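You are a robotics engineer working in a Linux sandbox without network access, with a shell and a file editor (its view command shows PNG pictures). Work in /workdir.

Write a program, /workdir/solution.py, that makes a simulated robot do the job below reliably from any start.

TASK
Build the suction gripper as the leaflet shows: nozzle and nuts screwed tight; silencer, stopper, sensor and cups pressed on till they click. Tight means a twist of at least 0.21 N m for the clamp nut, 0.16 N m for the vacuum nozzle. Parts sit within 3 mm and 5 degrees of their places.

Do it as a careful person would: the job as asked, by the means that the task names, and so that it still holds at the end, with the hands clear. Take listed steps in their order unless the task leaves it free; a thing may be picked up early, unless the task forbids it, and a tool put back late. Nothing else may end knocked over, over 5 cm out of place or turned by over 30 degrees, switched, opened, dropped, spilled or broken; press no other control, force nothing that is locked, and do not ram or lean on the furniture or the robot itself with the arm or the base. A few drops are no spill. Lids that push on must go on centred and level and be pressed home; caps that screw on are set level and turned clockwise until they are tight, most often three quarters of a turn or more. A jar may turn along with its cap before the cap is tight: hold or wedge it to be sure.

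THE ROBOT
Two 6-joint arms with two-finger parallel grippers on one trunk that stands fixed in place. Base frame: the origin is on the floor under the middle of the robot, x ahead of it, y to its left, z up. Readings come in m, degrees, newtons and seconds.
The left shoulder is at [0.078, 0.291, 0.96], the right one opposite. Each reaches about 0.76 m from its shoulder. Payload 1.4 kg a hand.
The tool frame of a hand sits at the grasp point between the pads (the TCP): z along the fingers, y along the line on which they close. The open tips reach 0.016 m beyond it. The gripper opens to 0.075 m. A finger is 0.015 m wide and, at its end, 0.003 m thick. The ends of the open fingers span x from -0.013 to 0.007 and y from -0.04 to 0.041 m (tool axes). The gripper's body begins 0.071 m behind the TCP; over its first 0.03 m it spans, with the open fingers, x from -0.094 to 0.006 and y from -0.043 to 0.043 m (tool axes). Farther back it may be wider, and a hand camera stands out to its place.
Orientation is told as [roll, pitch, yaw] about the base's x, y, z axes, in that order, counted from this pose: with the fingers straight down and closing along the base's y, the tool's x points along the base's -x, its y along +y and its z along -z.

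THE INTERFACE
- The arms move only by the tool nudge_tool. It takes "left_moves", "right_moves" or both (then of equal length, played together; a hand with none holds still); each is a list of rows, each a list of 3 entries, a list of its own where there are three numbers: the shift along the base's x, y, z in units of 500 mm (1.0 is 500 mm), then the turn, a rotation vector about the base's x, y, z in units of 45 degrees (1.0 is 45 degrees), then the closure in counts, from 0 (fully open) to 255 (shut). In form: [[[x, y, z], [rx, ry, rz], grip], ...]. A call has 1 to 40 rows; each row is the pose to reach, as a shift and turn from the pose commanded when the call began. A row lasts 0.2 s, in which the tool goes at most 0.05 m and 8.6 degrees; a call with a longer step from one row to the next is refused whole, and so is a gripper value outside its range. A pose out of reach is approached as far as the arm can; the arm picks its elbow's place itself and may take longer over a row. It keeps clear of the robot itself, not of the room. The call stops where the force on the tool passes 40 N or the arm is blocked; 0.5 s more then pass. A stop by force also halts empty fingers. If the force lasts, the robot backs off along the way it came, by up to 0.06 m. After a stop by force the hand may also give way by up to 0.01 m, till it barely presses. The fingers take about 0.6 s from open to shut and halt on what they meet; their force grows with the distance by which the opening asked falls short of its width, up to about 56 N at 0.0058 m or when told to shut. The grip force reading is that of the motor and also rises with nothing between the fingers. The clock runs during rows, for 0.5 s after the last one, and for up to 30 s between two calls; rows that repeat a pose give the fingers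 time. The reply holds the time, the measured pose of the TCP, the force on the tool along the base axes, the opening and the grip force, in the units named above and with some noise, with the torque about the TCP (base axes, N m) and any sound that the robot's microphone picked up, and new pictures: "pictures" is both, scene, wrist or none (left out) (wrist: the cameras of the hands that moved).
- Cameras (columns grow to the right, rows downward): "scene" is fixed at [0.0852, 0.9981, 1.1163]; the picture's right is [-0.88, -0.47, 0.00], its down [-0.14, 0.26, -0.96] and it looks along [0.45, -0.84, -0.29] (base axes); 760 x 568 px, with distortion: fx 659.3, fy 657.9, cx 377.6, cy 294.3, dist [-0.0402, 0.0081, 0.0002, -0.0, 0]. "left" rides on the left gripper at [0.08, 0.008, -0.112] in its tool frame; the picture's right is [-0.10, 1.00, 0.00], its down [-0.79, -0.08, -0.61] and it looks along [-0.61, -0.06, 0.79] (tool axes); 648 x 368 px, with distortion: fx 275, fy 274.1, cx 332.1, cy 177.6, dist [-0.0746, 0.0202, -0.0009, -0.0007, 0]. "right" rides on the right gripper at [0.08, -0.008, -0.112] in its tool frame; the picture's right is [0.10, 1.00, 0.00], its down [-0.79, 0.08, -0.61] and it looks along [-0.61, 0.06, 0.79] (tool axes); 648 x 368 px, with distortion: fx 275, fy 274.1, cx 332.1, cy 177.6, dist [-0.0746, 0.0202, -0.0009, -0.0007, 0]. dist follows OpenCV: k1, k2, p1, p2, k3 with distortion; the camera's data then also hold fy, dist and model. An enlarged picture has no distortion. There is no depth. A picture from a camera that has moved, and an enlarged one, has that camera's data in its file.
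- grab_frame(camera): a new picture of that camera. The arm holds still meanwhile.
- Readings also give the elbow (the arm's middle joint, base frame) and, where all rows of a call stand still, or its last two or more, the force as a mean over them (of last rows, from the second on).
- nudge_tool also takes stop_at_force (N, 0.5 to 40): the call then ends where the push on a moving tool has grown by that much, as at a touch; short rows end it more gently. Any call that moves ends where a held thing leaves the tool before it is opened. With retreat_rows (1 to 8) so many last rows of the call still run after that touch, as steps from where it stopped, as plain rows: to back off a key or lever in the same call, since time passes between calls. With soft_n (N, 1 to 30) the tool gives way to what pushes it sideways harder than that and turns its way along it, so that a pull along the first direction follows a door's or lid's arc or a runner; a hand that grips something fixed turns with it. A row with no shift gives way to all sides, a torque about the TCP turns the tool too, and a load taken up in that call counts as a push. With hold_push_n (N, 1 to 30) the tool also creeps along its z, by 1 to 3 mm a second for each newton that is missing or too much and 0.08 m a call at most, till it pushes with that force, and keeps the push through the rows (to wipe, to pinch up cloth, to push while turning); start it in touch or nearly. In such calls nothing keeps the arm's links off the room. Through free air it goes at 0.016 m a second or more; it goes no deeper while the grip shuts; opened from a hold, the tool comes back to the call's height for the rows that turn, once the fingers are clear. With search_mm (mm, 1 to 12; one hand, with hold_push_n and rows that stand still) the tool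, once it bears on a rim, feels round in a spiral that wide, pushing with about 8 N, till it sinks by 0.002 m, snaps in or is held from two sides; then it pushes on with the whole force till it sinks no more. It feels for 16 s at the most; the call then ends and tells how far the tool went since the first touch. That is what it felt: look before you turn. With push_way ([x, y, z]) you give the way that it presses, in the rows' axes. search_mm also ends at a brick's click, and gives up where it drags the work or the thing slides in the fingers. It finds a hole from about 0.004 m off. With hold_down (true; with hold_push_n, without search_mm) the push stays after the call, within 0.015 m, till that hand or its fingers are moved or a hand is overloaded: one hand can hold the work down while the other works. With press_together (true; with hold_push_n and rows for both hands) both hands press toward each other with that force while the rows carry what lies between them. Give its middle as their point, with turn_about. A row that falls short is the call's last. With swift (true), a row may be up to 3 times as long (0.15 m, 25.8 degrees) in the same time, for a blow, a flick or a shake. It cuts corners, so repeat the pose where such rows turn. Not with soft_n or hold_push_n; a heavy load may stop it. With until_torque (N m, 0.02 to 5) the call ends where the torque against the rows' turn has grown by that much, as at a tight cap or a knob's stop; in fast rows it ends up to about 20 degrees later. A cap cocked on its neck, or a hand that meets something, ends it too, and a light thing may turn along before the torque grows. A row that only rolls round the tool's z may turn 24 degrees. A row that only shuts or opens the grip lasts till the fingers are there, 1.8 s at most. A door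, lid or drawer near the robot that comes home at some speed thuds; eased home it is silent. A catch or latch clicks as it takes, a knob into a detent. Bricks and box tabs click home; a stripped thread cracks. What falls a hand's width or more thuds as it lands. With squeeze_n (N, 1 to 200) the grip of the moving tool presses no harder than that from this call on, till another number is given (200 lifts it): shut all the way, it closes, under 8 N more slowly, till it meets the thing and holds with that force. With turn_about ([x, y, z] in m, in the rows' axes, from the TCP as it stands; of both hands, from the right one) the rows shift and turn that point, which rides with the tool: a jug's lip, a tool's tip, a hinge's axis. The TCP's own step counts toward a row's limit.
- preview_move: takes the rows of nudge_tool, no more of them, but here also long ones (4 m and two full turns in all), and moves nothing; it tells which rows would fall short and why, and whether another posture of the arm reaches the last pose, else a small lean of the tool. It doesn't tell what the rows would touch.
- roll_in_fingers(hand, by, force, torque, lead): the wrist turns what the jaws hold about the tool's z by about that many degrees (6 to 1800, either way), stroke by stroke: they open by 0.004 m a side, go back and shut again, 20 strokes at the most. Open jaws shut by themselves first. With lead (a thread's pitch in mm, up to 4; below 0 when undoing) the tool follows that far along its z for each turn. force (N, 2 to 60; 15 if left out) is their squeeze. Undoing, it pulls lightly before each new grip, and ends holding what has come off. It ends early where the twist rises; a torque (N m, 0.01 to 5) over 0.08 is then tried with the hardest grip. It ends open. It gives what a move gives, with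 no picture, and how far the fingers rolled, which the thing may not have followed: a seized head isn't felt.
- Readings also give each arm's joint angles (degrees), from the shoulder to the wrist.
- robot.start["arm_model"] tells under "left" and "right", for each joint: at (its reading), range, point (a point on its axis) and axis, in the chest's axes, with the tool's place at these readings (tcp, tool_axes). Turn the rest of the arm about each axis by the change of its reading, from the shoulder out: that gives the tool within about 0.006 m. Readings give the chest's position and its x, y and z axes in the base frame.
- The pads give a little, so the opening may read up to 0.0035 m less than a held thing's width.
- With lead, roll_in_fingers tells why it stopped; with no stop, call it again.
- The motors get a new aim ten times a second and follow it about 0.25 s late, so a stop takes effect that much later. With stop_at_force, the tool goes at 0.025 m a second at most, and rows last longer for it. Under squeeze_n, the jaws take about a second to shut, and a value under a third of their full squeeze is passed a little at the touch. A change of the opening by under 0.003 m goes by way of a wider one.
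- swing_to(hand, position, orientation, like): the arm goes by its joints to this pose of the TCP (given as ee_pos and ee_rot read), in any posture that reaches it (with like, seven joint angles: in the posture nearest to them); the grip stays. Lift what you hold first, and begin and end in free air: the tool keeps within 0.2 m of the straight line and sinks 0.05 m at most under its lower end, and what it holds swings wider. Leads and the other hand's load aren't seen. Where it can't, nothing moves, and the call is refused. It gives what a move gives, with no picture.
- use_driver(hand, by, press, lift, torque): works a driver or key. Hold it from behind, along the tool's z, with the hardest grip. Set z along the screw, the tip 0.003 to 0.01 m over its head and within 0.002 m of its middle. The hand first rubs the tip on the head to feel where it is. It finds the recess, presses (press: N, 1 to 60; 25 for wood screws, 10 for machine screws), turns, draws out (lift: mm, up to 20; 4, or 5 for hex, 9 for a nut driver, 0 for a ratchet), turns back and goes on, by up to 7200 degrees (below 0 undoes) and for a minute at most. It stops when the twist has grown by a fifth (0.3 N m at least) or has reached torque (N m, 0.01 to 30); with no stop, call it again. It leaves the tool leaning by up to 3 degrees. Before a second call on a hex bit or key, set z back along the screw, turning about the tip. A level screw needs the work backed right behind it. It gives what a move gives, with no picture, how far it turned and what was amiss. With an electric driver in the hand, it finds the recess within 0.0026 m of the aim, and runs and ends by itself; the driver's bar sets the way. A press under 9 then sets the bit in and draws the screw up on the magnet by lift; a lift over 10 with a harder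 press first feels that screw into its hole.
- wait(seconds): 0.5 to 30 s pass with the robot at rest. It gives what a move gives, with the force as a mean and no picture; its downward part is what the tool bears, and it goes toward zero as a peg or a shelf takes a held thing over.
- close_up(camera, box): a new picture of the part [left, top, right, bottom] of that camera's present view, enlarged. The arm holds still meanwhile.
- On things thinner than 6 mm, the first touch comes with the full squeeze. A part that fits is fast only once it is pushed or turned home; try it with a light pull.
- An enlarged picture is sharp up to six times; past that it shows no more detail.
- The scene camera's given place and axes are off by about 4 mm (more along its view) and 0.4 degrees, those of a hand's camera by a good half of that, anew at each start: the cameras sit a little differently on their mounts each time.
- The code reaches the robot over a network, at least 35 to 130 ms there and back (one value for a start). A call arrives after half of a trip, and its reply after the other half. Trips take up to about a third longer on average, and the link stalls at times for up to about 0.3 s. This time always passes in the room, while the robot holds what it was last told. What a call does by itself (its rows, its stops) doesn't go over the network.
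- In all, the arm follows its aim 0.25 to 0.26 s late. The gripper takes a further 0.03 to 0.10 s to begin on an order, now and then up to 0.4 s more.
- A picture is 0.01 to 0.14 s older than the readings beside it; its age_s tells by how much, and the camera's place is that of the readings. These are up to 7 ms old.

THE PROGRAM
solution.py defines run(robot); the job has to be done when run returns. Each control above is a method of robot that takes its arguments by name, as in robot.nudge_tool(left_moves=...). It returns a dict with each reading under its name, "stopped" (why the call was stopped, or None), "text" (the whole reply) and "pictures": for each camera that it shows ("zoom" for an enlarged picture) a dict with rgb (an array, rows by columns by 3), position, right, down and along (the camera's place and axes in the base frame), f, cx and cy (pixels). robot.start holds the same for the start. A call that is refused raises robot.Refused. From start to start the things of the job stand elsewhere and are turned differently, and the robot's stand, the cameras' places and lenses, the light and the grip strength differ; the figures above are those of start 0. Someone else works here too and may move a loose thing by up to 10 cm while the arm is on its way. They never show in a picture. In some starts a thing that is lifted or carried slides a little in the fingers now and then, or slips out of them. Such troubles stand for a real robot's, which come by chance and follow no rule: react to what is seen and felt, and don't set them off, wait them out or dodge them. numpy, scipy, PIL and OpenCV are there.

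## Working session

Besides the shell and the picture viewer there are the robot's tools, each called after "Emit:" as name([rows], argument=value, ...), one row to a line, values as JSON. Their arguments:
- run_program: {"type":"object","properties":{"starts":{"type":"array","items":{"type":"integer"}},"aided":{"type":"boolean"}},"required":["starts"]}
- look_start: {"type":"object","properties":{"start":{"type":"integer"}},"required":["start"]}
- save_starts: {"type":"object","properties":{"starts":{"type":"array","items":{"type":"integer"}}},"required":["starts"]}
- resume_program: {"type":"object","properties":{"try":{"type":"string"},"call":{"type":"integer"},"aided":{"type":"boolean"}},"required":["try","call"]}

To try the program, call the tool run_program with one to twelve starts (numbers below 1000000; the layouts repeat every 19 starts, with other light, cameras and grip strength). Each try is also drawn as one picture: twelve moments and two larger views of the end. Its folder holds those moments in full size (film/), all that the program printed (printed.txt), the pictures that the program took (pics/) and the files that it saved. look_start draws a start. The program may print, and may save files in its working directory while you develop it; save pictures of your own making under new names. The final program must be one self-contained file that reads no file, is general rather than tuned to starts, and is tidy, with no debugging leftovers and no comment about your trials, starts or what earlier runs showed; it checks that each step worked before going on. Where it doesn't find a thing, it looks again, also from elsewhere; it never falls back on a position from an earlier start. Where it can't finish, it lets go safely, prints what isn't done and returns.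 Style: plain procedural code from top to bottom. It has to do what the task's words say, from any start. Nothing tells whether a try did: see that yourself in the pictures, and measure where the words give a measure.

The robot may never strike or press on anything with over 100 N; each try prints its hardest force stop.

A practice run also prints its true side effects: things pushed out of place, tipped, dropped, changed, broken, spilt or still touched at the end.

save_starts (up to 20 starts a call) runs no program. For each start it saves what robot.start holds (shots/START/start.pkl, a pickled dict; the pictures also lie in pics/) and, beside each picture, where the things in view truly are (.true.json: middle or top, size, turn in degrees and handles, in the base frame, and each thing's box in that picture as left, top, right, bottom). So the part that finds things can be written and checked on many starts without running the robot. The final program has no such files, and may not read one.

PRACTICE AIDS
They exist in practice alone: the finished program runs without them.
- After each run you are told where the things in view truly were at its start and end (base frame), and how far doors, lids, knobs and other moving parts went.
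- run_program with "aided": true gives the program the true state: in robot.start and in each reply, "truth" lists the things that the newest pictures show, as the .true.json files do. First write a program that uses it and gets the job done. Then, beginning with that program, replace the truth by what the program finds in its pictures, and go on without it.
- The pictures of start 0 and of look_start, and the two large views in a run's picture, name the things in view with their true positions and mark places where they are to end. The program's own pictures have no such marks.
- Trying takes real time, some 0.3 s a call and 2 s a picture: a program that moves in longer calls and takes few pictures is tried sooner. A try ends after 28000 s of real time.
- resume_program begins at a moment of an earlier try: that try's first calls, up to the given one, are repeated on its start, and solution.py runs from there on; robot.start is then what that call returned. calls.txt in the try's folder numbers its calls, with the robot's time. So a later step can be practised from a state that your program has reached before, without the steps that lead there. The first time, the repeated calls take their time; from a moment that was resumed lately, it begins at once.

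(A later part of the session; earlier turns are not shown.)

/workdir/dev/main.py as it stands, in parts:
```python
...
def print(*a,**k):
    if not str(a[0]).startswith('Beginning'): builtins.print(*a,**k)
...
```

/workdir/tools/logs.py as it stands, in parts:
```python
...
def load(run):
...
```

```bash
cd /workdir && cat src/80_handling.py
```

```text
# ---------------------------------------------------------------- picking up and putting down

# Where the pads may take each part, best first (mm): along it, height, width there, and whether it is round there.
GRIPS = {"nut": [(0, 10, 27.4, True), (0, 13, 27.4, True)],
         "nozzle": [(0, 11, 27.2, True), (0, 22, 27.2, True), (0, 31, 8, True)],
         "silencer": [(0, 13, 18.4, True), (0, 21, 18.4, True)],
         "stopper": [(0, 20, 18, True)],
         "cup": [(0, 22, 40, True)],
         "sensor": [(0, 28, 19, True), (0, 42, 19, True)],
         "long": [(18, 9.5, 25.5, False), (50, 9.5, 25.5, False), (POST["long"], 24, 14, True)],
         "short": [(18, 9.5, 25.5, False), (36, 9.5, 25.5, False), (POST["short"], 24, 14, True)]}
TURNS = np.array([flat_pose(0, 0, 0, yaw) for yaw in np.arange(0, 360, 10) * DEG])
EASY_LEANS = (0, 7, 14, 21, 28)
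LEANS = (-42, -40, -36, -30, -20, -10, *EASY_LEANS, 35, 40, *range(44, 69, 2))


def upright(T):
    return T[2, 2] > np.cos(15 * DEG)


def lowest(kind, T):
    return apply(T, FINE[kind])[:, 2].min()


def pinch(lean):
    """The tool's pose for a grip at the origin, heading along x. A leaning hand grips nearer to its tips."""
    return pose([0, 0, 0], hand_axes(0, lean * DEG)) @ pose(-PAD - ramp(lean, 0, 35) * np.array([2, 0, 2.5]) * MM)


def effort(hand, poses, opening, tree, lenient=False):
    """A cost for each pose of the hand; infinite where it can't go."""
    shape, poses = poses.shape[:-2], poses.reshape(-1, 4, 4)
    q, room = solve(hand, poses)
    cost = np.full(len(poses), np.inf)
    ok = np.flatnonzero(room > -3 * DEG * lenient)
    fingers = np.vstack([finger_cloud(opening), CAMERA[hand]])
    body, tips = apply_each(poses[ok], BODY), apply_each(poses[ok], fingers)
    ok = ok[(body[..., 2].min(1) > BENCH + 3 * MM) & (tips[..., 2].min(1) > BENCH + MM) & (own_clearance(body) > 0)]
    gaps = [clearance(pose(UP * rise) @ poses[ok], fingers, tree) for rise in (0, 0.012, 0.025)]
    gap = np.min(gaps + [clearance(poses[ok], BODY, tree, 0.03) - 0.008], axis=0) + 1.5 * MM * lenient
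    strain = norm(q[:, 4:]) ** 2 / 2 + 2 * ramp(room, 10 * DEG, 0) + 8 * ramp(q[:, 2], 46 * DEG, LOWEST[2])
    cost[ok] = np.where(gap > 2 * MM, 0.012 / np.maximum(gap, MM), np.inf) + strain[ok]
    return cost.reshape(shape)


def grip_frames(kind, T, makeshift=False):
    """For each grip on a part: the frames in which the hand may pinch it, the width between the pads, and a handicap.
    Makeshift grips, askew or from end to end, serve only to shift the part as it lies."""
    on_end = abs(T[2, 2]) > np.cos(25 * DEG)
    axis = T[:3, 0 if on_end else 2]
    floor, length = max(lowest(kind, T), BENCH), FINE[kind][:, 2].max()

    def at(along, height):
        x, y, z = apply(T, [along, 0, height])
        return flat_pose(x, y, max(z, floor + 9.5 * MM), np.arctan2(axis[1], axis[0]))

    grips = [(at(along * MM, height * MM) @ (TURNS if is_round and on_end else TURNS[::18]), width * MM, rank)
             for rank, (along, height, width, is_round) in enumerate(GRIPS[kind]) if on_end or is_round]
    if not makeshift or kind in POST:
        return grips
    if not on_end:
        grips.append((at(0, length / 2) @ TURNS[9::18], length + 0.012 * (kind == "cup"), 2))
    return [(frames @ pose([0, 0, 0], turn(np.eye(3)[0 if on_end else 2] * skew * DEG)), width + abs(skew) / 4 * MM, rank + abs(skew) / 8)
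            for frames, width, rank in grips for skew in (0, 18, -18, 36, -36)]


def grasps(part, leans=LEANS, makeshift=False):
    """The ways in which either hand can take a part, easiest first."""
    T, tree, found = part["pose"], obstacles(part), []
    pinches = np.array([pinch(lean) for lean in leans])
    for frames, width, rank in grip_frames(part["kind"], T, makeshift):
        openings = np.minimum(width + np.array([18, 7]) * MM, 0.075)
        for hand in HANDS:
            for group in [frames] if len(frames) > 2 else frames[:, None]:
                poses = group @ pinches[:, None]
                costs = np.stack([effort(hand, poses, opening, tree) + extra for opening, extra in zip(openings, (0, 1.5))], 1)
                for lean, row, cost in zip(leans, poses, costs):
                    k, best = np.unravel_index(cost.argmin(), cost.shape)
                    found.append(dict(hand=hand, hold=inverse(row[best]) @ T, opening=openings[k], width=width, rank=rank,
                                      lean=lean,  #dbg
                                      cost=cost.min() + rank + abs(lean) / 10))
    return sorted((grasp for grasp in found if np.isfinite(grasp["cost"])), key=lambda grasp: grasp["cost"])


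def size_of(kind):
    return np.ptp(FINE[kind], axis=0).max()


def mounted():
    return [part for part in parts if part["state"] == "mounted"]


def relocate(part, T):
    """Notes a part's new pose. What is mounted moves with the hub, and is looked for together with it."""
    for other in mounted() if part is parts[0] else []:
        other["pose"] = T @ inverse(part["pose"]) @ other["pose"]
    part["pose"] = T
    SHAPES["assembly"] = SHAPES["hub"] + [dict(piece, frame=inverse(parts[0]["pose"]) @ other["pose"] @ piece["frame"])
                                          for other in mounted() for piece in SHAPES[other["kind"]]]


def in_the_way(hand, part):
    """What may hide a part from a hand's camera."""
    load = arms[hand]["load"]
    return standing(part, *(mounted() if part is parts[0] else [])) + ([(load["kind"], tool_pose(hand) @ load["in hand"])] if load else [])


def observe(hand, part, span):
    """Brings a loose part's pose up to date from the hand's camera, if it still lies within the span."""
    kind, T = "assembly" if part is parts[0] else part["kind"], part["pose"]
    has_heading = kind in POST or part is parts[0] or not upright(T)
    T = flat_pose(*T[:3, 3], yaw_of(T)) if upright(T) else T
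    picture = snap(hand, apply(T, middle_of(kind)), min(size_of(kind), 0.16) + 2 * span + 0.015)
    height = (1.5 + 2.5 * ramp(picture["pose"][2, 3], BENCH + 0.13, BENCH + 0.08)) * MM
    guesses = swivelled(kind, T, [yaw for yaw in sorted(range(-48, 49, 8), key=abs) if abs(yaw) <= 1600 * span * has_heading])
    rises = (np.array([BENCH]) if part is parts[0] else floors_at(apply(T, middle_of(kind)))) - lowest(kind, T)
    fits = [locate(picture, kind, [shifted(G, UP * rise) for G in guesses], span, height, (0.3 if upright(T) else 3) * DEG, in_the_way(hand, part))
            for rise in rises]
    found, quality = fits[np.argmax([quality for _, quality in fits] - 3 * np.abs(rises))]
    log("  seen %s %.2f" % (kind, quality), mm(difference(found, T)))  #dbg
    if quality > 0.38:
        relocate(part, flat_pose(*found[:3, 3], yaw_of(found if has_heading else T)) if upright(T) else found)
    return quality > 0.38


def look_over(hand, part):
    """Observes a loose part from where it is in plain view, and from other sides if need be."""
    park(OTHER[hand])
    for roll in (0, 60, -60):
        travel(hand, viewpoint(hand, apply(part["pose"], middle_of(part["kind"])), 0.2 + size_of(part["kind"]) / 4, 0, roll))
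        if observe(hand, part, 0.03):
            return
    part["state"] = "lost"
    raise Trouble("the %s is no longer where it was" % part["kind"])


def is_holding(hand):
    return arms[hand]["opening"] > 0.004


def look_at_load(hand):
    """Measures how the part sits between the fingers, where it may have slipped; tells whether it was seen there."""
    part, tool = arms[hand]["load"], tool_pose(hand)
    kind, T = part["kind"], tool @ part["in hand"]
    if not is_holding(hand):
        raise Trouble("the %s is not between the fingers" % kind)
    picture = snap(hand, apply(T, middle_of(kind)), size_of(kind) + 0.03)
    spread = np.array([3, 1.5, 1, 3, 3, 3] if kind == "cup" else [3, 0.5, 1, 0.5, 3, 1]) * np.repeat([MM, DEG], 3)
    others = [thing for thing in standing(parts[0]) if norm((thing[1] - T)[:3, 3]) < 0.1]

    def slipped(aside, sunk, swing):
        return tool @ pose(PAD + np.array([aside, 0, sunk]) * MM, turn([0, swing * DEG, 0])) @ pose(-PAD) @ part["in hand"]

    def fit(start, prior):
        found, quality = refine(picture, kind, start, prior, spread, tool[:3, :3], others, slack=2.5 * MM)
        change = difference(found, T)
        return quality - 6 * norm(change[:3]) - 0.2 * norm(change[3:]) - 0.12 * (prior is not T), quality, found

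    fits = [fit(slipped(aside, 0, 0), T) for aside in (0, -2, 2, -4, 4)]
    if max(score for score, _, _ in fits) < 0.6:
        slips = [slipped(0, sunk, swing) for sunk in (0, 3, 6, 9) for swing in range(-32, 33, 8)]
        fits += [fit(G, G) for G in search(picture, kind, slips, 0.018, others)[:14]]
    _, quality, found = max(fits, key=lambda item: item[0])
    show(picture, kind, found, quality, others)  #dbg
    log("  in hand %.2f" % quality, mm(difference(inverse(tool) @ found, part["in hand"])))  #dbg
    if quality > 0.35:
        part["in hand"] = inverse(tool) @ found
    return quality > 0.35


def pick_up(part, grasp):
    hand, planned = grasp["hand"], part["pose"]

    def goal():
        return part["pose"] @ inverse(grasp["hold"])

    def look(span):
        if not observe(hand, part, span):
            here = tool_pose(hand)
            look_over(hand, part)
            travel(hand, here)
        if norm(difference(part["pose"], planned) * np.repeat([1, 0.04], 3)) > 0.008:
            raise Trouble("the %s lies differently than planned" % part["kind"])

    log("pick", part["kind"], planned[:3, 3], {k: grasp.get(k) for k in ("hand", "lean", "rank")}, "%.1f" % grasp["cost"])  #dbg
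    park(OTHER[hand])
    set_grip(hand, grasp["opening"])
    top = apply(planned, FINE[part["kind"]])[:, 2].max()
    tips = apply(goal(), finger_cloud(0))[:, 2].min()
    travel(hand, above(hand, goal(), SAFE - tips))
    look(0.02)
    glide(hand, above(hand, goal(), top + 0.01 - tips))
    look(0.008)
    glide(hand, goal(), 0.25)
    slack = 1 + ramp(arms[hand]["joints"][2], 55 * DEG, EASY_ELBOW)
    if slack > 1 and part is not parts[0]:
        observe(hand, part, 0.006)
    settle(hand, goal(), PAD, 0.7 * MM * slack, 1 * MM * slack, 0.8 * DEG * slack)
    set_grip(hand, 0)
    log("  width %.1f" % (arms[hand]["opening"] / MM), mm(difference(tool_pose(hand), goal())))  #dbg
    if not is_holding(hand):
        set_grip(hand, grasp["opening"])
        raise Trouble("the fingers missed the %s" % part["kind"])
    hold = inverse(tool_pose(hand)) @ part["pose"]
    hold[1, 3] = grasp["hold"][1, 3]
    part.update({"state": "held", "in hand": hold, "width": grasp["width"]})
    arms[hand]["load"] = part


def withdraw(hand):
    T = tool_pose(hand)
    glide(hand, above(hand, T, 0.03), 0.3, free=False)
    glide(hand, above(hand, T, max(0.05, SAFE + 0.015 - T[2, 3])), 0.8)


def let_go(hand, state, place):
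    part = arms[hand]["load"]
    arms[hand]["load"], part["state"] = None, state
    relocate(part, place)
    relax(hand)
    set_grip(hand, part["width"] + 0.011)
    withdraw(hand)


def put_down(hand, place):
    part = arms[hand]["load"]
    part["pose"] = place

    def goal(rise):
        return above(hand, shifted(place, UP * (rise - MM)) @ inverse(part["in hand"]), MM)

    travel(hand, above(hand, goal(0), 0.025))
    look_at_load(hand)
    glide(hand, goal(0.003), 0.25, free=False)
    glide(hand, goal(-0.002), 0.15, free=False)
    let_go(hand, "loose", place)
    if not observe(hand, part, 0.015):
        look_over(hand, part)


def bring(part, takers):
    """Stands a part on a free spot, as handy as can be for one of the takers: (hand, its heading on an arm).
    Where that can't be done with one grip, lays the part where it can be turned upright next."""
    kind, T = part["kind"], part["pose"]
    tree = obstacles(part)
    crowd = cKDTree(np.vstack([tree.data[::5, :2], bench["reserved"]]))
    places = flat_poses(lattice(np.arange(0.24, 0.7, 0.02), np.arange(-0.6, 0.6, 0.02)), np.arange(0, 360, 20) * DEG)
    spine = apply_each(places, np.outer(np.linspace(0, POST.get(kind, 0) * MM, 4), [1, 0, 0]))
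    room = np.minimum(crowd.query(spine[..., :2])[0], room_at(spine)).min(1) - FINE[kind][:, 1].max()
    places, room = places[room > 0.018], room[room > 0.018]
    spots, yaws = places[:, :3, 3], np.arctan2(places[:, 1, 0], places[:, 0, 0])
    unhandy = np.min([200 * np.maximum(np.abs(stretch(hand, spots) - 0.36) - 0.08, 0)
                      + (kind in POST) * 10 * np.maximum(np.abs(wrapped(yaws + heading - bearing(hand, spots))) - 1.3, 0)
                      for hand, heading in takers], axis=0)
    cost = unhandy + 3 * norm(spots - T[:3, 3]) + 3 * ramp(room, 0.055, 0.02)

    def option(grasp, R):
        rest = resting(kind, R)
        rest = shifted(rest, (middle_of(kind) - apply(rest, middle_of(kind))) * [1, 1, 0])
        poses = places @ rest @ inverse(grasp["hold"])
        ranked = np.argsort(np.where(solve(grasp["hand"], poses)[1] > 8 * DEG, cost, np.inf))[:200 if upright(rest) else 700]
        total = cost[ranked] + effort(grasp["hand"], poses[ranked], grasp["width"] + 0.011, tree) + 2 * grasp["cost"]
        if not upright(rest) and np.isfinite(total.min()):
            frames, width, _ = grip_frames(kind, places[0] @ rest)[0]
            holds = inverse(places[0]) @ np.array([frame @ pinch(lean) for frame in frames[::len(frames) // 2] for lean in (-40, 50)])
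            holds = holds[holds[:, :3, 2] @ rest[:3, 2] < (1 if rest[2, 2] < -0.5 else -0.5)]
            onward = np.min([effort(hand, places[ranked, None] @ holds, width + 0.018, tree) for hand in HANDS], axis=(0, 2))
            total += 2 * np.minimum(onward, 20) + 10 * ramp(room[ranked], 0.07, 0.03)
        return total.min(), grasp, places[ranked[total.argmin()]] @ rest

    def stages():
        """Grasps, each with how the part is to be turned: upright, from its head onto its side, or as it is."""
        plain = grasps(part)
        yield [(grasp, np.eye(3)) for grasp in plain if grasp["hold"][2, 2] < -0.3][:40]
        yield [(grasp, turn(grasp["hold"][1, :3] * way * np.pi / 2)) for grasp in plain for way in (-1, 1)
               if T[2, 2] < -0.9 and grasp["hold"][2, 2] < 0.85]
        yield [(grasp, turn(-UP * yaw_of(T)) @ T[:3, :3]) for grasp in grasps(part, makeshift=True)[:16:2]]

    for stage in stages():
        total, grasp, place = min((option(*move) for move in stage), key=lambda item: item[0], default=(np.inf, None, None))
        if np.isfinite(total):
            log("bring", kind, "to", place[:2, 3], "yaw %.0f tilt %.0f cost %.1f" % (yaw_of(place) / DEG, np.arccos(place[2, 2] * 0.99999) / DEG, total))  #dbg
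            pick_up(part, grasp)
            return put_down(grasp["hand"], place)
    part["state"] = "lost"
    raise Trouble("no hand can take the %s" % kind)
```

```bash
cd /workdir && cat src/10_geometry.py src/20_models.py src/30_arms.py
```

```text
import cv2
import numpy as np
from scipy.spatial import cKDTree
from scipy.spatial.transform import Rotation

cv2.setNumThreads(1)
MM = 0.001
DEG = np.pi / 180
BENCH = 0.74
UP = np.array([0.0, 0.0, 1.0])
HANDS = ("left", "right")
SIDE = {"left": 1, "right": -1}
OTHER = {"left": "right", "right": "left"}


# ---------------------------------------------------------------- poses (4 x 4 matrices)

def turn(vector):
    return cv2.Rodrigues(np.array(vector, float))[0]


def turn_vector(R):
    return Rotation.from_matrix(R).as_rotvec()


def pose(position, R=np.eye(3)):
    T = np.eye(4)
    T[:3, :3], T[:3, 3] = R, position
    return T


def flat_pose(x, y, z=BENCH, yaw=0.0):
    return pose([x, y, z], turn(UP * yaw))


def flat_poses(places, yaws):
    """Poses on the bench for every pairing of a place (x, y) with a yaw."""
    poses = np.tile([flat_pose(0, 0, BENCH, yaw) for yaw in yaws], (len(places), 1, 1))
    poses[:, :2, 3] = np.repeat(places, len(yaws), axis=0)
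    return poses


def lattice(xs, ys):
    return np.stack(np.meshgrid(xs, ys, indexing="ij"), -1).reshape(-1, 2)


def inverse(T):
    return pose(-T[:3, :3].T @ T[:3, 3], T[:3, :3].T)


def apply(T, points):
    return np.asarray(points) @ T[:3, :3].T + T[:3, 3]


def apply_each(poses, points):
    return points @ poses[:, :3, :3].transpose(0, 2, 1) + poses[:, None, :3, 3]


def shifted(T, shift):
    return pose(T[:3, 3] + shift, T[:3, :3])


def nudged(T, twist):
    return pose(T[:3, 3] + twist[:3], turn(twist[3:]) @ T[:3, :3])


def difference(A, B):
    """The shift and turn (base axes) that take pose B to pose A."""
    return np.r_[A[:3, 3] - B[:3, 3], turn_vector(A[:3, :3] @ B[:3, :3].T)]


def norm(v):
    return np.linalg.norm(v, axis=-1)


def unit(v):
    return v / (norm(v)[..., None] + 1e-12)


def yaw_of(T):
    return np.arctan2(T[1, 0], T[0, 0])


def angle_between(a, b):
    return np.arccos(np.clip(a @ b, -1, 1))


def wrapped(angle):
    return (angle + np.pi) % (2 * np.pi) - np.pi


# ---------------------------------------------------------------- the parts' shapes (mm)

def solid(colour, profile, at=(0, 0), half=(0, 0), yaw=0.0, creases=()):
    """A profile of (radius, height) swept round a point, line or rectangle; creases are its rings that show as lines."""
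    profile = np.array(profile, float) * MM
    hx, hy = np.array(half) * MM
    corners = np.array([[hx, hy], [-hx, hy], [-hx, -hy], [hx, -hy], [hx, hy]])
    steps = int(np.clip(profile[:, 0].max() / MM * 1.3, 4, 18))
    core, out = [], []
    for k in range(4):
        for a in (k + (np.arange(steps) + 0.5) / steps) * np.pi / 2:
            core.append(corners[k])
            out.append([np.cos(a), np.sin(a)])
        n = int(norm(corners[k + 1] - corners[k]) / (2 * MM))
        for s in (np.arange(n) + 0.5) / max(n, 1):
            core.append(corners[k] + s * (corners[k + 1] - corners[k]))
            out.append([np.cos((k + 1) * np.pi / 2), np.sin((k + 1) * np.pi / 2)])
    pad = ((0, 0), (0, 1))
    return dict(colour=colour, profile=profile, half=np.array([hx, hy]), creases=creases,
                frame=flat_pose(at[0] * MM, at[1] * MM, 0, yaw), core=np.pad(core, pad), out=np.pad(out, pad))


def ring(colour, radius, height, at=(0, 0)):
    """A circle on a flat face: a hole's mouth or the edge of a painted mark."""
    return solid(colour, [(radius, height)], at, creases=(0,))


PLATE, ARM_THICK, PIN_STEP = 12.0, 14.0, 17.0
RING_Y = 37.0
STUDS = [(-58, 34, 145), (-58, -34, -145), (58, 34, 35), (58, -34, -35)]
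POST = {"long": 94.5, "short": 64.5}


def hub_shape():
    shape = [solid("white", [(0.1, 0), (0.1, PLATE)], half=(67.45, 53.45)),
             solid("steel", [(5, PLATE), (5, 21.5), (3.7, 22.8)]),
             ring("red", 14.5, PLATE, (0, RING_Y)), ring("white", 10.4, PLATE, (0, RING_Y)),
             ring("yellow", 14.5, PLATE, (0, -RING_Y)), ring("white", 10.4, PLATE, (0, -RING_Y))]
    for (x, y, yaw), leg in zip(STUDS, (52, 52, 36, 36)):
        way = np.array([np.cos(yaw * DEG), np.sin(yaw * DEG)])
        shape += [solid("white", [(14.55, 0), (14.55, PLATE)], (x, y) + way * leg / 2, (leg / 2, 0), yaw * DEG),
                  solid("steel", [(4, PLATE), (4, 36.8), (2.7, 38.1)], (x, y)),
                  solid("steel", [(3, PLATE), (3, 18.9), (1.7, 20.2)], (x, y) + way * PIN_STEP)]
    return shape


def arm_shape(colour, post):
    return [solid(colour, [(12.75, 0), (12.75, ARM_THICK)], (post / 2, 0), (post / 2, 0)),
            ring("any", 4.7, ARM_THICK), ring("any", 3.6, ARM_THICK, (PIN_STEP, 0)),
            solid("brass", [(7.4, ARM_THICK), (7.4, 29), (6.4, 30), (4, 30), (4, 38.8), (2.7, 40.1)], (post, 0))]


SHAPES = {
    "hub": hub_shape(),
    "assembly": hub_shape(),
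    "long": arm_shape("blue", POST["long"]),
    "short": arm_shape("green", POST["short"]),
    "nut": [solid("black", [(8, 0), (8, 5), (13.7, 5), (13.7, 14.9)], creases=(3,)), ring("any", 4.55, 14.9)],
    "nozzle": [solid("steel", [(11, 0), (11, 5), (13.6, 5), (13.6, 16.8), (10.9, 16.8), (10.9, 24.6), (9.8, 25.8), (4, 25.8),
                               (4, 32.8), (3, 33.8)], creases=(3, 5, 6, 9))],
    "silencer": [solid("brass", [(9.4, 0), (9.4, 8.5), (9, 9), (8, 22.9), (6.5, 25.1)], creases=(4,))],
    "stopper": [solid("red", [(4, 0), (5, 1), (5, 10), (9, 10), (9, 22.6), (7.5, 24.1)], creases=(5,))],
    "sensor": [solid("steel", [(6, 0), (7, 1), (7, 10), (9.45, 10), (9.45, 46)]),
               solid("yellow", [(9, 46), (9, 57), (8, 58)], creases=(0, 2))],
    "cup": [solid("orange", [(9, 0), (9, 11), (16, 13.5), (16, 15.4), (11, 19), (20, 25), (20, 26)], creases=(6,))],
}


def inside(part, points, margin):
    """Which points (in the solid's own frame) lie more than the margin deep in it."""
    r, z = part["profile"].T
    gap = np.abs(points[..., :2]) - part["half"]
    away = norm(np.maximum(gap, 0)) + np.minimum(gap.max(-1), 0)
    height = points[..., 2]
    return (height > z[0] + margin) & (height < z[-1] - margin) & (away < np.interp(height, z, r) - margin)


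def hidden(points, eye, things):
    """Which points the things, a list of (kind, pose), hide from the eye."""
    out = np.zeros(len(points), bool)
    for kind, T in things:
        for part in SHAPES[kind]:
            r, z = part["profile"].T
            if len(z) < 2:
                continue
            back = inverse(T @ part["frame"])
            start = apply(back, points)
            way = unit(apply(back, eye) - start) + 1e-9
            size = part["half"] + r.max()
            a, b = (np.r_[-size, z[0]] - start) / way, (np.r_[size, z[-1]] - start) / way
            near, far = np.maximum(np.minimum(a, b).max(1), 0), np.maximum(a, b).min(1)
            hit = np.flatnonzero((far > near) & ~out)
            along = near[hit, None] + (far - near)[hit, None] * np.linspace(0.02, 0.98, 25)
            out[hit] = inside(part, start[hit, None] + way[hit, None] * along[..., None], 0.12 * MM).any(1)
    return out


def outline(kind, eye):
    """Points on the edges that a part shows to an eye (both in the part's frame): place, tangent, outward way, colour."""
    rows, colours = [], []
    for part in SHAPES[kind]:
        profile, core, out = part["profile"], part["core"], part["out"]
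        seen_from = apply(inverse(part["frame"]), eye)
        rings = core + profile[:, :1, None] * out + profile[:, 1:, None] * UP
        slopes = np.vstack([[1, 0], unit(np.diff(profile, axis=0)), [-1, 0]])
        normals = slopes[:, 1:, None] * out - slopes[:, :1, None] * UP
        found = []
        for i, points in enumerate(rings):
            sight = unit(seen_from - points)
            below, above = (sight * normals[i]).sum(1), (sight * normals[i + 1]).sum(1)
            convex = slopes[i, 0] * slopes[i + 1, 1] - slopes[i, 1] * slopes[i + 1, 0] > 0
            rim = (below * above < 0) & convex
            keep = rim | ((above > 0.1) & (i in part["creases"]))
            outward = np.where(rim[:, None], normals[i] + normals[i + 1], out if i == len(rings) - 1 else -UP)
            found.append(np.stack([points, np.cross(UP, out), outward], 1)[keep])
            length = norm(profile[min(i + 1, len(profile) - 1)] - profile[i])
            if length > 2 * MM and profile[i, 0] > MM:
                for j in np.flatnonzero(above * np.roll(above, 1) < 0):
                    w = above[j] / (above[j] - above[j - 1])
                    low, high, normal = ((1 - w) * v[j] + w * v[j - 1] for v in (points, rings[i + 1], normals[i + 1]))
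                    n = int(length / (1.2 * MM))
                    found.append(np.array([[low + (high - low) * (k + 0.5) / n, unit(high - low), normal] for k in range(n)]))
        found = np.concatenate(found) @ part["frame"][:3, :3].T
        found[:, 0] += part["frame"][:3, 3]
        if part["half"].any():
            for neighbour in SHAPES[kind]:
                if neighbour is not part and neighbour["half"].any():
                    found = found[~inside(neighbour, apply(inverse(neighbour["frame"]), found[:, 0]), -MM)]
        rows.append(found)
        colours += [part["colour"]] * len(found)
    return np.concatenate(rows), np.array(colours)


def surface(kind, step):
    """Points spread over a part, about a step apart."""
    points = []
    for part in SHAPES[kind]:
        profile = part["profile"]
        if len(profile) > 1:
            profile = np.vstack([[0, profile[0, 1]], profile, [0, profile[-1, 1]]])
            along = np.r_[0, np.cumsum(norm(np.diff(profile, axis=0)))]
            r, z = (np.interp(np.r_[along, np.arange(0, along[-1], step)], along, v)[:, None, None] for v in profile.T)
            hx, hy = part["half"]
            lid = [[x, y, profile[-1, 1]] for x in np.arange(-hx, hx + 1e-9, step) for y in np.arange(-hy, hy + 1e-9, step)]
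            points.append(apply(part["frame"], np.vstack([(part["core"] + r * part["out"] + z * UP).reshape(-1, 3), lid])))
    points = np.vstack(points)
    return points[np.unique(np.floor(points / step), axis=0, return_index=True)[1]]


FINE = {kind: surface(kind, 2 * MM) for kind in SHAPES}
COARSE = {kind: surface(kind, 7 * MM) for kind in SHAPES}


# ---------------------------------------------------------------- the arms' geometry
# Joints, in radians: base, shoulder, elbow, wrist pitch, wrist tilt, roll.

DOWN = np.diag([-1.0, 1.0, -1.0])
BASE = {hand: np.array([0.06, 0.3 * SIDE[hand], 0.0]) for hand in HANDS}
JOINT_POINTS = np.array([[0, 0, 0.96], [0.02, 0, 0.96], [0.02, 0, 1.224], [0.265, 0, 1.284], [0.265, 0, 1.21], [0.265, 0, 1.175]])
JOINT_AXES = np.array([[0, 0, 1.0], [0, 1, 0], [0, 1, 0], [0, 1, 0], [1, 0, 0], [0, 0, 1]])
JOINT_ZERO = np.array([0, 0, 90, 90, 0, 0]) * DEG
TCP_AT_ZERO = np.array([0.221, 0, 1.0437])
PAD = np.array([0, 0, 9 * MM])
LOWEST = np.array([-100, -40, 24, -80, -70, -113]) * DEG
HIGHEST = np.array([100, 112, 165, 80, 70, 113]) * DEG
EASY_ELBOW = 40 * DEG
STIFFNESS = np.array([80, 80, 80, 10, 10, 10.0])
LAG = np.array([0.35, 0.3, 0.3, 0.55, 0.6, 0.58]) * DEG
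LAG_PER_BURDEN = np.array([[0, 0.09, 0.06, 0.33, 0, 0], [0, 0.12, 0.115, 0.37, 0, 0]]) * DEG

# Calibration: joint offsets, flex of three joints under gravity, the camera's seat, and its depth scale.
CALIBRATION_SPREAD = np.r_[np.array([1, 2, 2, 3, 3, 4, 0.12, 0.15, 0.7]) * DEG, [4 * MM] * 3, [0.4 * DEG] * 3, 0.006]

robot = None
arms = {}
parts = []
bench = {}
sightings = []
sounds = []


def new_arm():
    return dict(command=None, joints=None, opening=0.075, grip=0, load=None, adrift=True, parked=False,
                calibration=np.zeros(len(CALIBRATION_SPREAD)), tint=np.zeros(3), friction=np.ones((2, 6)))


def chain(hand, q):
    """The tool's pose and each joint's point and axis."""
    R, t, points, axes = np.eye(3), BASE[hand], [], []
    for point, axis, angle in zip(JOINT_POINTS, JOINT_AXES, q - JOINT_ZERO):
        points.append(R @ point + t)
        axes.append(R @ axis)
        step = turn(axis * angle)
        t, R = t + R @ (point - step @ point), R @ step
    return pose(R @ TCP_AT_ZERO + t, R @ DOWN), np.array(points), np.array(axes)


def burden(q):
    """The torque (N m) that gravity puts on each joint."""
    wrist = 0.1 + 1.5 * np.sin(q[..., 1] + q[..., 2] + q[..., 3])
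    elbow = wrist + 5.1 * np.sin(q[..., 1] + q[..., 2] - 13.8 * DEG)
    none = 0 * wrist
    return np.stack([none, elbow + 8.4 * np.sin(q[..., 1]), elbow, wrist, none, none], -1)


def bend(q, calibration):
    """How far the links truly stand from what the motors read."""
    flex = np.r_[0, calibration[6:9] + np.array([0.06, 0.03, 0.5]) * DEG, 0, 0]
    return calibration[:6] + (burden(q) - [0, 9, 5, 0.4, 0, 0]) * flex


def tool_pose(hand, q=None):
    q = arms[hand]["joints"] if q is None else q
    return chain(hand, q + bend(q, arms[hand]["calibration"]))[0]


def jacobian(hand, q, point):
    _, points, axes = chain(hand, q + bend(q, arms[hand]["calibration"]))
    return np.vstack([np.cross(axes, point - points).T, axes.T])


def camera_seat(hand, calibration):
    s = SIDE[hand]
    axes = np.array([[-0.0978 * s, 0.9952, 0], [-0.7872, -0.0774 * s, -0.6118], [-0.6089, -0.0598 * s, 0.791]]).T
    return nudged(pose([0.08, 0.008 * s, -0.112], Rotation.from_matrix(axes).as_matrix()), calibration[9:15])


def solve(hand, T):
    """Motor angles for one or many true tool poses, and how far they stay within the joints' range."""
    wrist = T[..., :3, 3] - 0.044 * T[..., :3, 0] - 0.1663 * T[..., :3, 2] - BASE[hand]
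    base = np.arctan2(wrist[..., 1], wrist[..., 0])
    R = T[..., :3, :3] @ DOWN
    c, s = np.cos(base)[..., None], np.sin(base)[..., None]
    ahead, aside = c * R[..., 0, :] + s * R[..., 1, :], c * R[..., 1, :] - s * R[..., 0, :]
    pitch = np.arctan2(ahead[..., 2], R[..., 2, 2])
    out = norm(wrist[..., :2]) + 0.074 * np.sin(pitch) - 0.02
    rise = wrist[..., 2] + 0.074 * np.cos(pitch) - 0.96
    upper, fore = 0.264, np.hypot(0.245, 0.06)
    fold = np.arccos(np.clip((out ** 2 + rise ** 2 - upper ** 2 - fore ** 2) / (2 * upper * fore), -1, 1))
    shoulder = np.arctan2(out, rise) - np.arctan2(fore * np.sin(fold), upper + fore * np.cos(fold))
    elbow = fold + np.arctan2(0.06, 0.245)
    true = np.stack([base, shoulder, elbow, pitch - shoulder - elbow + np.pi, -np.arcsin(np.clip(aside[..., 2], -1, 1)),
                     np.arctan2(aside[..., 0], aside[..., 1])], -1)
    q = true
    for _ in range(3):
        q = true - bend(q, arms[hand]["calibration"])
    return q, np.minimum(q - LOWEST, HIGHEST - q).min(-1)


def bearing(hand, point):
    return np.arctan2(point[..., 1] - BASE[hand][1], point[..., 0] - BASE[hand][0])


def stretch(hand, point):
    return norm(point[..., :2] - BASE[hand][:2])


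def nearer_hand(point):
    return "left" if point[1] > 0 else "right"


def hand_axes(yaw, lean):
    """Fingers down and closing level, heading along yaw, with the tips swung forward by lean."""
    return turn(UP * yaw) @ turn([0, -lean, 0]) @ DOWN


def finger_point(x, thick, z, side, opening):
    return np.array([x * MM, side * (opening / 2 + thick * MM), z * MM])
```

```bash
cd /workdir && cat src/40_motion.py src/45_travel.py; cut -c1-170 runs/025_start32/trace.txt | sed -n '/checkpoint survey/,$p' | head -50
```

```text
# ---------------------------------------------------------------- moving the soft arms

class Trouble(Exception):
    """A step has failed and has to be begun again."""


def take_readings(reply):
    for hand in HANDS:
        a, s = reply[hand + "_joint angles"], SIDE[hand]
        q = np.array([-s * a[0], a[1], a[3], a[4], s * (a[5] - 90), s * a[6]]) * DEG
        T, points, axes = chain(hand, q)
        read = pose(reply[hand + "_ee_pos"], Rotation.from_euler("xyz", reply[hand + "_ee_rot"], degrees=True).as_matrix() @ DOWN)
        rows = np.vstack([10 * np.cross(axes, T[:3, 3] - points).T, axes.T, np.eye(6)])
        miss = np.r_[difference(read, T) * [10, 10, 10, 1, 1, 1], np.zeros(6)]
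        arms[hand].update(joints=q + np.linalg.lstsq(rows, miss, rcond=None)[0], opening=reply[hand + "_grip_width"])
    if reply.get("heard"):
        sounds.append(str(reply["heard"]))
        log("heard", reply["heard"])  #dbg
    return reply


def play(hand, commands, **options):
    """Sends motor aims, one a row. A stop, or a nearly straight elbow, leaves the commanded pose in doubt."""
    arm = arms[hand]
    arm["parked"] = False
    aims = [arm["command"]]
    for q in commands:
        step = difference(chain(hand, q)[0], chain(hand, aims[-1])[0])
        aims += list(np.linspace(aims[-1], q, int(max(norm(step[:3]) / 0.046, norm(step[3:]) / (8 * DEG))) + 2)[1:])
    for first in range(1, len(aims), 20):
        batch = aims[first:first + 20]
        start = chain(hand, arm["command"])[0]
        steps = [difference(chain(hand, q)[0], start) for q in batch]
        rows = [[(d[:3] / 0.5).tolist(), (d[3:] / (45 * DEG)).tolist(), arm["grip"]] for d in steps]
        reply = take_readings(robot.nudge_tool(**{hand + "_moves": rows}, **options))
        arm.update(command=batch[-1], adrift=arm["adrift"] or min(q[2] for q in batch) < 33 * DEG)
        robot.note(h=hand, cmd=batch[-1], q=arm["joints"], T=tool_pose(hand))  #dbg
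        if reply["stopped"]:
            arm.update(command=arm["joints"], adrift=True)
            raise Trouble("the %s arm was stopped: %s" % (hand, reply["stopped"]))


def anchor(hand, q):
    """An absolute move in free air, after which the commanded pose is known again."""
    T, s, d = chain(hand, q)[0], SIDE[hand], q / DEG
    take_readings(robot.swing_to(hand=hand, position=T[:3, 3].tolist(),
                                 orientation=Rotation.from_matrix(T[:3, :3] @ DOWN).as_euler("xyz", degrees=True).tolist(),
                                 like=np.array([-s * d[0], d[1], 0, d[2], d[3], 90 + s * d[4], s * d[5]]).tolist()))
    arms[hand].update(command=q, adrift=False)


def lead(hand, q, way):
    """How far the aim has to run ahead of joints that slide that way (-1 to 1); with 0 it leaves them at rest."""
    forward, back = arms[hand]["friction"] * (LAG + LAG_PER_BURDEN * np.abs(burden(q)))
    return (forward - back) / 2 + way * (forward + back) / 2


def bearing_down(hand, q, point):
    """How far the aim has to lie beyond the joints for each newton with which a point of the tool pushes down."""
    return jacobian(hand, q, apply(tool_pose(hand, q), point))[2] / -STIFFNESS


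def follow(hand, path, speed=1.0, free=True, push=0.0):
    """Runs along motor angles, easing in and out. In free air it learns the joints' friction from where they end."""
    arm = arms[hand]
    path = np.vstack([arm["joints"], path])
    poses = [chain(hand, q)[0] for q in path]
    steps = np.array([difference(b, a) for a, b in zip(poses, poses[1:])])
    rates = [norm(steps[:, :3]) / 0.036, norm(steps[:, 3:]) / (7 * DEG), np.abs(np.diff(path[:, 2])) / (path[1:, 2] / 8)]
    length = np.r_[0, np.cumsum(np.max(rates, axis=0) + 1e-6)]
    count = int(length[-1] / speed) + 4
    pace = np.minimum(1, np.minimum(np.arange(1, count + 1) / 2.5, np.arange(count, 0, -1) / 4.5))
    marks = np.r_[0, np.cumsum(pace)] / pace.sum() * length[-1]
    aims = np.stack([np.interp(marks, length, column) for column in path.T], 1)
    ways = np.tanh(np.diff(aims, axis=0) / pace[:, None] / (0.08 * DEG))
    rows = list(zip(aims[1:], ways)) + [(aims[-1], ways[-1]), (aims[-1], 0)]
    play(hand, [q + lead(hand, q, way) + (push and push * bearing_down(hand, q, PAD)) for q, way in rows])
    short = aims[-1] - arm["joints"]
    if np.abs(short).max() > 3 * DEG:
        arm["adrift"] = True
        log("adrift", hand, short / DEG, aims[-1] / DEG)  #dbg
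    elif free:
        for j in np.flatnonzero(np.abs(ways[-3:].mean(0)) > 0.99):
            row = int(ways[-1, j] < 0)
            arm["friction"][row, j] = np.clip(arm["friction"][row, j] + 0.15 * short[j] / DEG * ways[-1, j], 0.5, 1.7)


def glide(hand, goal, speed=0.4, free=True):
    """Moves the tool along a straight line."""
    start = tool_pose(hand)
    step = difference(goal, start)
    q, room = solve(hand, np.array([nudged(start, step * s) for s in np.linspace(0, 1, 13)[1:]]))
    if room.min() < -5 * DEG:
        raise Trouble("out of the %s arm's reach" % hand)
    follow(hand, q, speed, free)


def inch(hand, change, boost):
    """A small move of the joints: a ramp for those that go far enough to slide evenly, a pulse for the others."""
    q = arms[hand]["joints"]
    way, size = np.sign(change), np.abs(change)
    rest = lead(hand, q, 0)
    slide = lead(hand, q, way) + way * boost / 2
    pulse = rest + 1.5 * (slide - rest) + change / 0.45
    ramp_rows = [q + change / 2 + slide, q + change + slide, q + change + slide]
    pulse_rows = [q + rest, q + pulse, q + rest]
    play(hand, [np.where(size > 0.4 * DEG, a, b) for a, b in zip(ramp_rows, pulse_rows)] + [q + change + rest])
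    return arms[hand]["joints"] - q


def correction(hand, goal, point, gauge):
    """The least change of the joints that brings a point of the tool to where the goal has it, and the miss by the gauge."""
    T = tool_pose(hand)
    miss = gauge @ np.r_[apply(goal, point) - apply(T, point), difference(goal, T)[3:]]
    J = gauge @ jacobian(hand, arms[hand]["joints"], apply(T, point))
    ease = np.array([0.2, 0.3, 0.3, 1.2, 1.2, 1.2]) * DEG * max(1, norm(miss) / 2)
    used = np.ones(6)
    for _ in range(3):
        change = np.linalg.solve((J * used).T @ (J * used) + np.diag(ease ** -2), (J * used).T @ miss)
        used = np.abs(change) > np.array([0.1, 0.1, 0.15, 0.03, 0.03, 0.12]) * DEG
    return change * used, max(norm(miss[:2]), np.abs(miss[2:]).max())


def settle(hand, goal, point, across, height, tilt=0.8 * DEG, way=UP):
    """Works a point of the tool onto the line that runs that way through its goal, against the joints' stiction.
    Each joint is pushed harder or softer by how it answered."""
    gauge, boost = np.diag(1 / np.array([across, across, height, tilt, tilt, tilt])), np.zeros(6)
    gauge[:2, 2] = -way[:2] / way[2] / across
    for attempt in range(20):
        change, miss = correction(hand, goal, point, gauge)
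        if miss < 1 + attempt / 8 + (attempt > 14) * MM / across:
            robot.note(settle=(attempt, miss, across))  #dbg
            return
        boost += np.clip((change - inch(hand, change, boost)) * np.sign(change), -0.3 * DEG, 0.15 * DEG)
    arms[hand]["adrift"] = True
    raise Trouble("the %s arm does not come to its place" % hand)


def set_grip(hand, opening, squeeze=200):
    arms[hand]["grip"] = int(np.clip(round(255 * (1 - opening / 0.075)), 0, 255))
    play(hand, [arms[hand]["command"]] * 2, squeeze_n=squeeze)


def press(hand, goal, point, forces):
    """Holds the tool toward the goal while a point of it pushes down with these forces, one a row."""
    q = solve(hand, goal)[0]
    play(hand, [q + lead(hand, q, 0) + force * bearing_down(hand, q, point) for force in forces])


def relax(hand):
    q = arms[hand]["joints"]
    play(hand, np.linspace(arms[hand]["command"], q + lead(hand, q, 0), 4)[1:])


# ---------------------------------------------------------------- keeping clear

SAFE = BENCH + 0.09
CELL = 0.002
MAP = lattice(0.1 + CELL * np.arange(450), -0.85 + CELL * np.arange(850)).reshape(450, 850, 2)


def cells_of(points):
    cells = np.clip(np.rint((points[..., :2] - MAP[0, 0]) / CELL), 0, np.array(MAP.shape[:2]) - 1).astype(int)
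    return cells[..., 0], cells[..., 1]


def room_at(points):
    """How far points on the bench are from its edge and from what is fixed on it."""
    return bench["room"][cells_of(points)]


def altitude(points):
    """The least height of each set of points, counted lower where something tall stands under them."""
    return (points[..., 2] - bench["relief"][cells_of(points)]).min(-1)


def box_edges(x, y, z, step):
    axes = [np.linspace(a, b, int(abs(b - a) / step) + 2) for a, b in (x, y, z)]
    points = np.stack(np.meshgrid(*axes), -1).reshape(-1, 3)
    return points[((points == points.min(0)) | (points == points.max(0))).any(1)] * MM


def finger_cloud(opening):
    points = []
    for z in (15.5, 12, 8, 3, -3, -10, -18, -27, -38, -50, -62):
        far = np.interp(-z, [-15.5, -2, 9, 28, 62], [-3, -14, -23, -37, -60])
        thick = np.interp(-z, [-15.5, 13, 50, 62], [2.7, 7.3, 23.4, 29])
        points += [finger_point(x, t, z, side, opening) for x in np.linspace(far, 7.3, 4) for t in (0, thick) for side in (-1, 1)]
    return np.array(points)


BODY = np.vstack([box_edges((-94, 6), (-52, 52), (-68, -100), 22), box_edges((-80, -8), (-36, 36), (-125, -200), 30),
                  box_edges((0, 60), (-8, 8), (-116, -126), 20)])
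CAMERA = {hand: apply(camera_seat(hand, np.zeros(16)), box_edges((-12.5, 12.5), (-12.5, 12.5), (-21.5, 1), 9)) for hand in HANDS}


def hand_cloud(hand, opening, load=None):
    """Points on a hand, and on what it holds: (kind, pose in the tool's frame)."""
    held = [apply(load[1], COARSE[load[0]])] if load else []
    return np.vstack([finger_cloud(opening), BODY, CAMERA[hand], *held])


def present_cloud(hand):
    part = arms[hand]["load"]
    return hand_cloud(hand, arms[hand]["opening"], part and (part["kind"], part["in hand"]))


def standing(*left_out):
    """Kind and pose of all parts that rest somewhere."""
    return [(part["kind"], part["pose"]) for part in parts
            if part["state"] not in ("held", "lost") and not any(part is other for other in left_out)]


def obstacles(*left_out):
    return cKDTree(np.vstack([bench["fixtures"]] + [apply(T, FINE[kind]) for kind, T in standing(*left_out)]))


def clearance(poses, cloud, tree, enough=0.02):
    """For each pose, how near a cloud of points comes to the obstacles."""
    points = apply_each(poses, cloud)
    near = points[..., 2] < tree.maxes[2] + enough
    distance = np.full(near.shape, enough)
    distance[near] = np.minimum(tree.query(points[near], distance_upper_bound=enough)[0], enough)
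    return distance.min(1)


def raised(hand, q, rise):
    """Motor angles that put the tool higher, leaning it no more than the joints require."""
    if rise <= 0:
        return q
    T = shifted(tool_pose(hand, q), UP * rise)
    across = np.cross(unit((T[:3, 3] - BASE[hand]) * [1, 1, 0]), UP)
    leans = np.arange(-30, 61, 2) * DEG
    options, room = solve(hand, np.array([nudged(T, np.r_[0, 0, 0, across * lean]) for lean in leans]))
    room = np.minimum(room, options[:, 2] - min(q[2], EASY_ELBOW))
    return np.clip(options[np.argmin(np.abs(leans) - 30 * np.minimum(room, 0))], LOWEST, HIGHEST)


def above(hand, T, rise):
    return tool_pose(hand, raised(hand, solve(hand, T)[0], rise))


def travel(hand, goal, safe=SAFE, speed=1.0):
    """Goes up to a safe height, across, and down to the goal."""
    arm, cloud = arms[hand], present_cloud(hand)

    def depth(q):
        return safe - altitude(apply(tool_pose(hand, q), cloud))

    def climb(q):
        return [raised(hand, q, depth(q) * share) for share in np.linspace(0, 1, 6)]

    if arm["adrift"]:
        up = climb(arm["joints"])
        bent = up[-1] + max(0, 50 * DEG - up[-1][2]) * np.array([0, -0.7, 1, -0.3, 0, 0])
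        follow(hand, up + [raised(hand, bent, depth(bent) + 0.05)], 0.6, free=False)
        anchor(hand, np.clip(arm["joints"], LOWEST, HIGHEST))
    up, down = climb(arm["joints"]), climb(np.clip(solve(hand, goal)[0], LOWEST, HIGHEST))[::-1]
    follow(hand, up + [raised(hand, q, depth(q)) for q in np.linspace(up[-1], down[0], 12)] + down, speed)


def park(hand):
    """Folds an arm away to its own side."""
    if not arms[hand]["parked"]:
        travel(hand, tool_pose(hand, np.array([35 * SIDE[hand], 8, 105, 60, 0, 0]) * DEG))
        arms[hand]["parked"] = True


def viewpoint(hand, target, distance=0.22, lean=0, roll=0, safe=SAFE):
    """The tool pose nearest to these wishes (degrees) from which the hand's camera sees the target beyond the fingertips."""
    seat = camera_seat(hand, arms[hand]["calibration"])
    heading = bearing(hand, target)
    choices = np.array([(d, a, b) for d in distance + np.arange(0, 0.3, 0.02) for a in lean + np.arange(-30, 51, 5) for b in (roll, roll / 2)])
    poses = np.array([pose(target, hand_axes(heading, a * DEG) @ turn(UP * b * DEG)) @ pose(-apply(seat, [0, -0.3 * d, 0.95 * d])) for d, a, b in choices])
    points = apply_each(poses, present_cloud(hand))
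    q, room = solve(hand, poses)
    room = np.min([room - 3 * DEG, q[:, 2] - EASY_ELBOW, 10 * (altitude(points) - safe), 10 * own_clearance(points)], axis=0)
    cost = np.abs(choices - [distance, lean, roll]) @ [300, 1, 0.5] + 1e3 * (room < 0) * (1 - room)
    return poses[cost.argmin()]


def own_clearance(points):
    """How far each set of points stays from the robot's platform."""
    return np.maximum(points[..., 0] - 0.16, points[..., 2] - 0.93).min(-1)
107 246s == checkpoint survey
107 246s FAR nozzle 0.744
107 246s bring nozzle to [ 0.44 -0.52] yaw -40 tilt 0 cost 52.6
107 246s pick nozzle [ 0.8  -0.34  0.74] {'hand': 'right', 'lean': 58, 'rank': 6.5} 25.3
110 252s   seen nozzle 0.86 [ 2.99 -0.79 -1.02 -0.03  0.02 -0.  ]
112 255s   seen nozzle 0.92 [ 0.74 -0.66 -0.18 -0.05  0.06  0.  ]
112 255s TROUBLE out of the right arm's reach
114 259s FAR nozzle 0.748
114 259s bring nozzle to [ 0.4  -0.56] yaw -60 tilt 0 cost 58.2
114 259s pick nozzle [ 0.81 -0.34  0.74] {'hand': 'right', 'lean': 60, 'rank': 6.5} 28.0
119 267s   seen nozzle 0.88 [-0.79 -1.16  0.11 -0.02  0.04 -0.01]
121 270s   seen nozzle 0.90 [ 0.43  0.09 -0.3  -0.02  0.05 -0.  ]
123 273s   seen nozzle 0.87 [ 0.56 -0.32 -0.03 -0.06  0.03 -0.  ]
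130 285s   width 0.0 [ 1.89  1.24  4.95 -0.35 -1.15 -0.18]
131 286s TROUBLE the fingers missed the nozzle
133 290s FAR nozzle 0.749
133 290s TROUBLE no hand can take the nozzle
142 306s patches nozzle [0.59 0.53 0.52 0.51 0.51 0.5  0.49 0.49 0.47 0.47 0.46 0.46]
144 311s   try nozzle [ 0.81 -0.35  0.76] 0.87 
144 311s FAR nozzle 0.747
144 311s TROUBLE no hand can take the nozzle
150 324s patches nozzle [0.58 0.54 0.51 0.51 0.5  0.5  0.5  0.49 0.49 0.48 0.48 0.47]
152 329s   try nozzle [ 0.81 -0.35  0.76] 0.85 
152 329s FAR nozzle 0.747
152 329s TROUBLE no hand can take the nozzle
158 342s patches nozzle [0.6  0.54 0.53 0.51 0.51 0.51 0.5  0.49 0.49 0.49 0.48 0.47]
160 346s   try nozzle [ 0.81 -0.35  0.76] 0.88 
160 346s FAR nozzle 0.747
160 346s TROUBLE no hand can take the nozzle
166 360s patches nozzle [0.59 0.52 0.51 0.51 0.51 0.5  0.5  0.49 0.49 0.48 0.47 0.46]
168 364s   try nozzle [ 0.81 -0.35  0.76] 0.86 
168 364s FAR nozzle 0.747
168 364s TROUBLE no hand can take the nozzle
169 371s end []
```

```bash
cd /workdir && ls shots | head -30 | tr '\n' ' '; ls shots/12 shots/12/pics; python3 - <<'E'
import json,glob,numpy as np
for s in (12,13):
    seen={}
    for f in glob.glob(f'shots/{s}/pics/*.true.json'):
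        d=json.load(open(f))
        things=d if isinstance(d,list) else d.get('things',d)
        for t in things:
            seen[t['name']]=t
    for n,t in seen.items():
        p=t.get('middle') or t.get('top')
        r=min(np.hypot(p[0]-.06,p[1]-y) for y in (.3,-.3))
        if r>0.58 or 'arm' in n or 'hub' in n: print(s,n,np.round(p,3),t.get('size'),t.get('turn'),round(r,3))
E
ls runs/025_start50 runs/025_start50/film
```

```text
0 1 10 11 12 13 14 15 16 17 18 19 2 3 4 5 6 7 8 9 shots/12:
pics
start.pkl

shots/12/pics:
000_left.json
000_left.png
000_left.true.json
000_right.json
000_right.png
000_right.true.json
000_scene.json
000_scene.png
000_scene.true.json
runs/025_start50:
calls.txt
film
film.png
log.pkl
pics
printed.txt
solution.py
state_survey.pkl
trace.txt

runs/025_start50/film:
00_0s.png
01_21s.png
02_45s.png
03_76s.png
04_96s.png
05_118s.png
06_142s.png
07_181s.png
08_220s.png
09_277s.png
10_332s.png
11_385s.pngTraceback (most recent call last):
  File "<stdin>", line 11, in <module>
  File "<stdin>", line 11, in <genexpr>
TypeError: 'NoneType' object is not subscriptable
```

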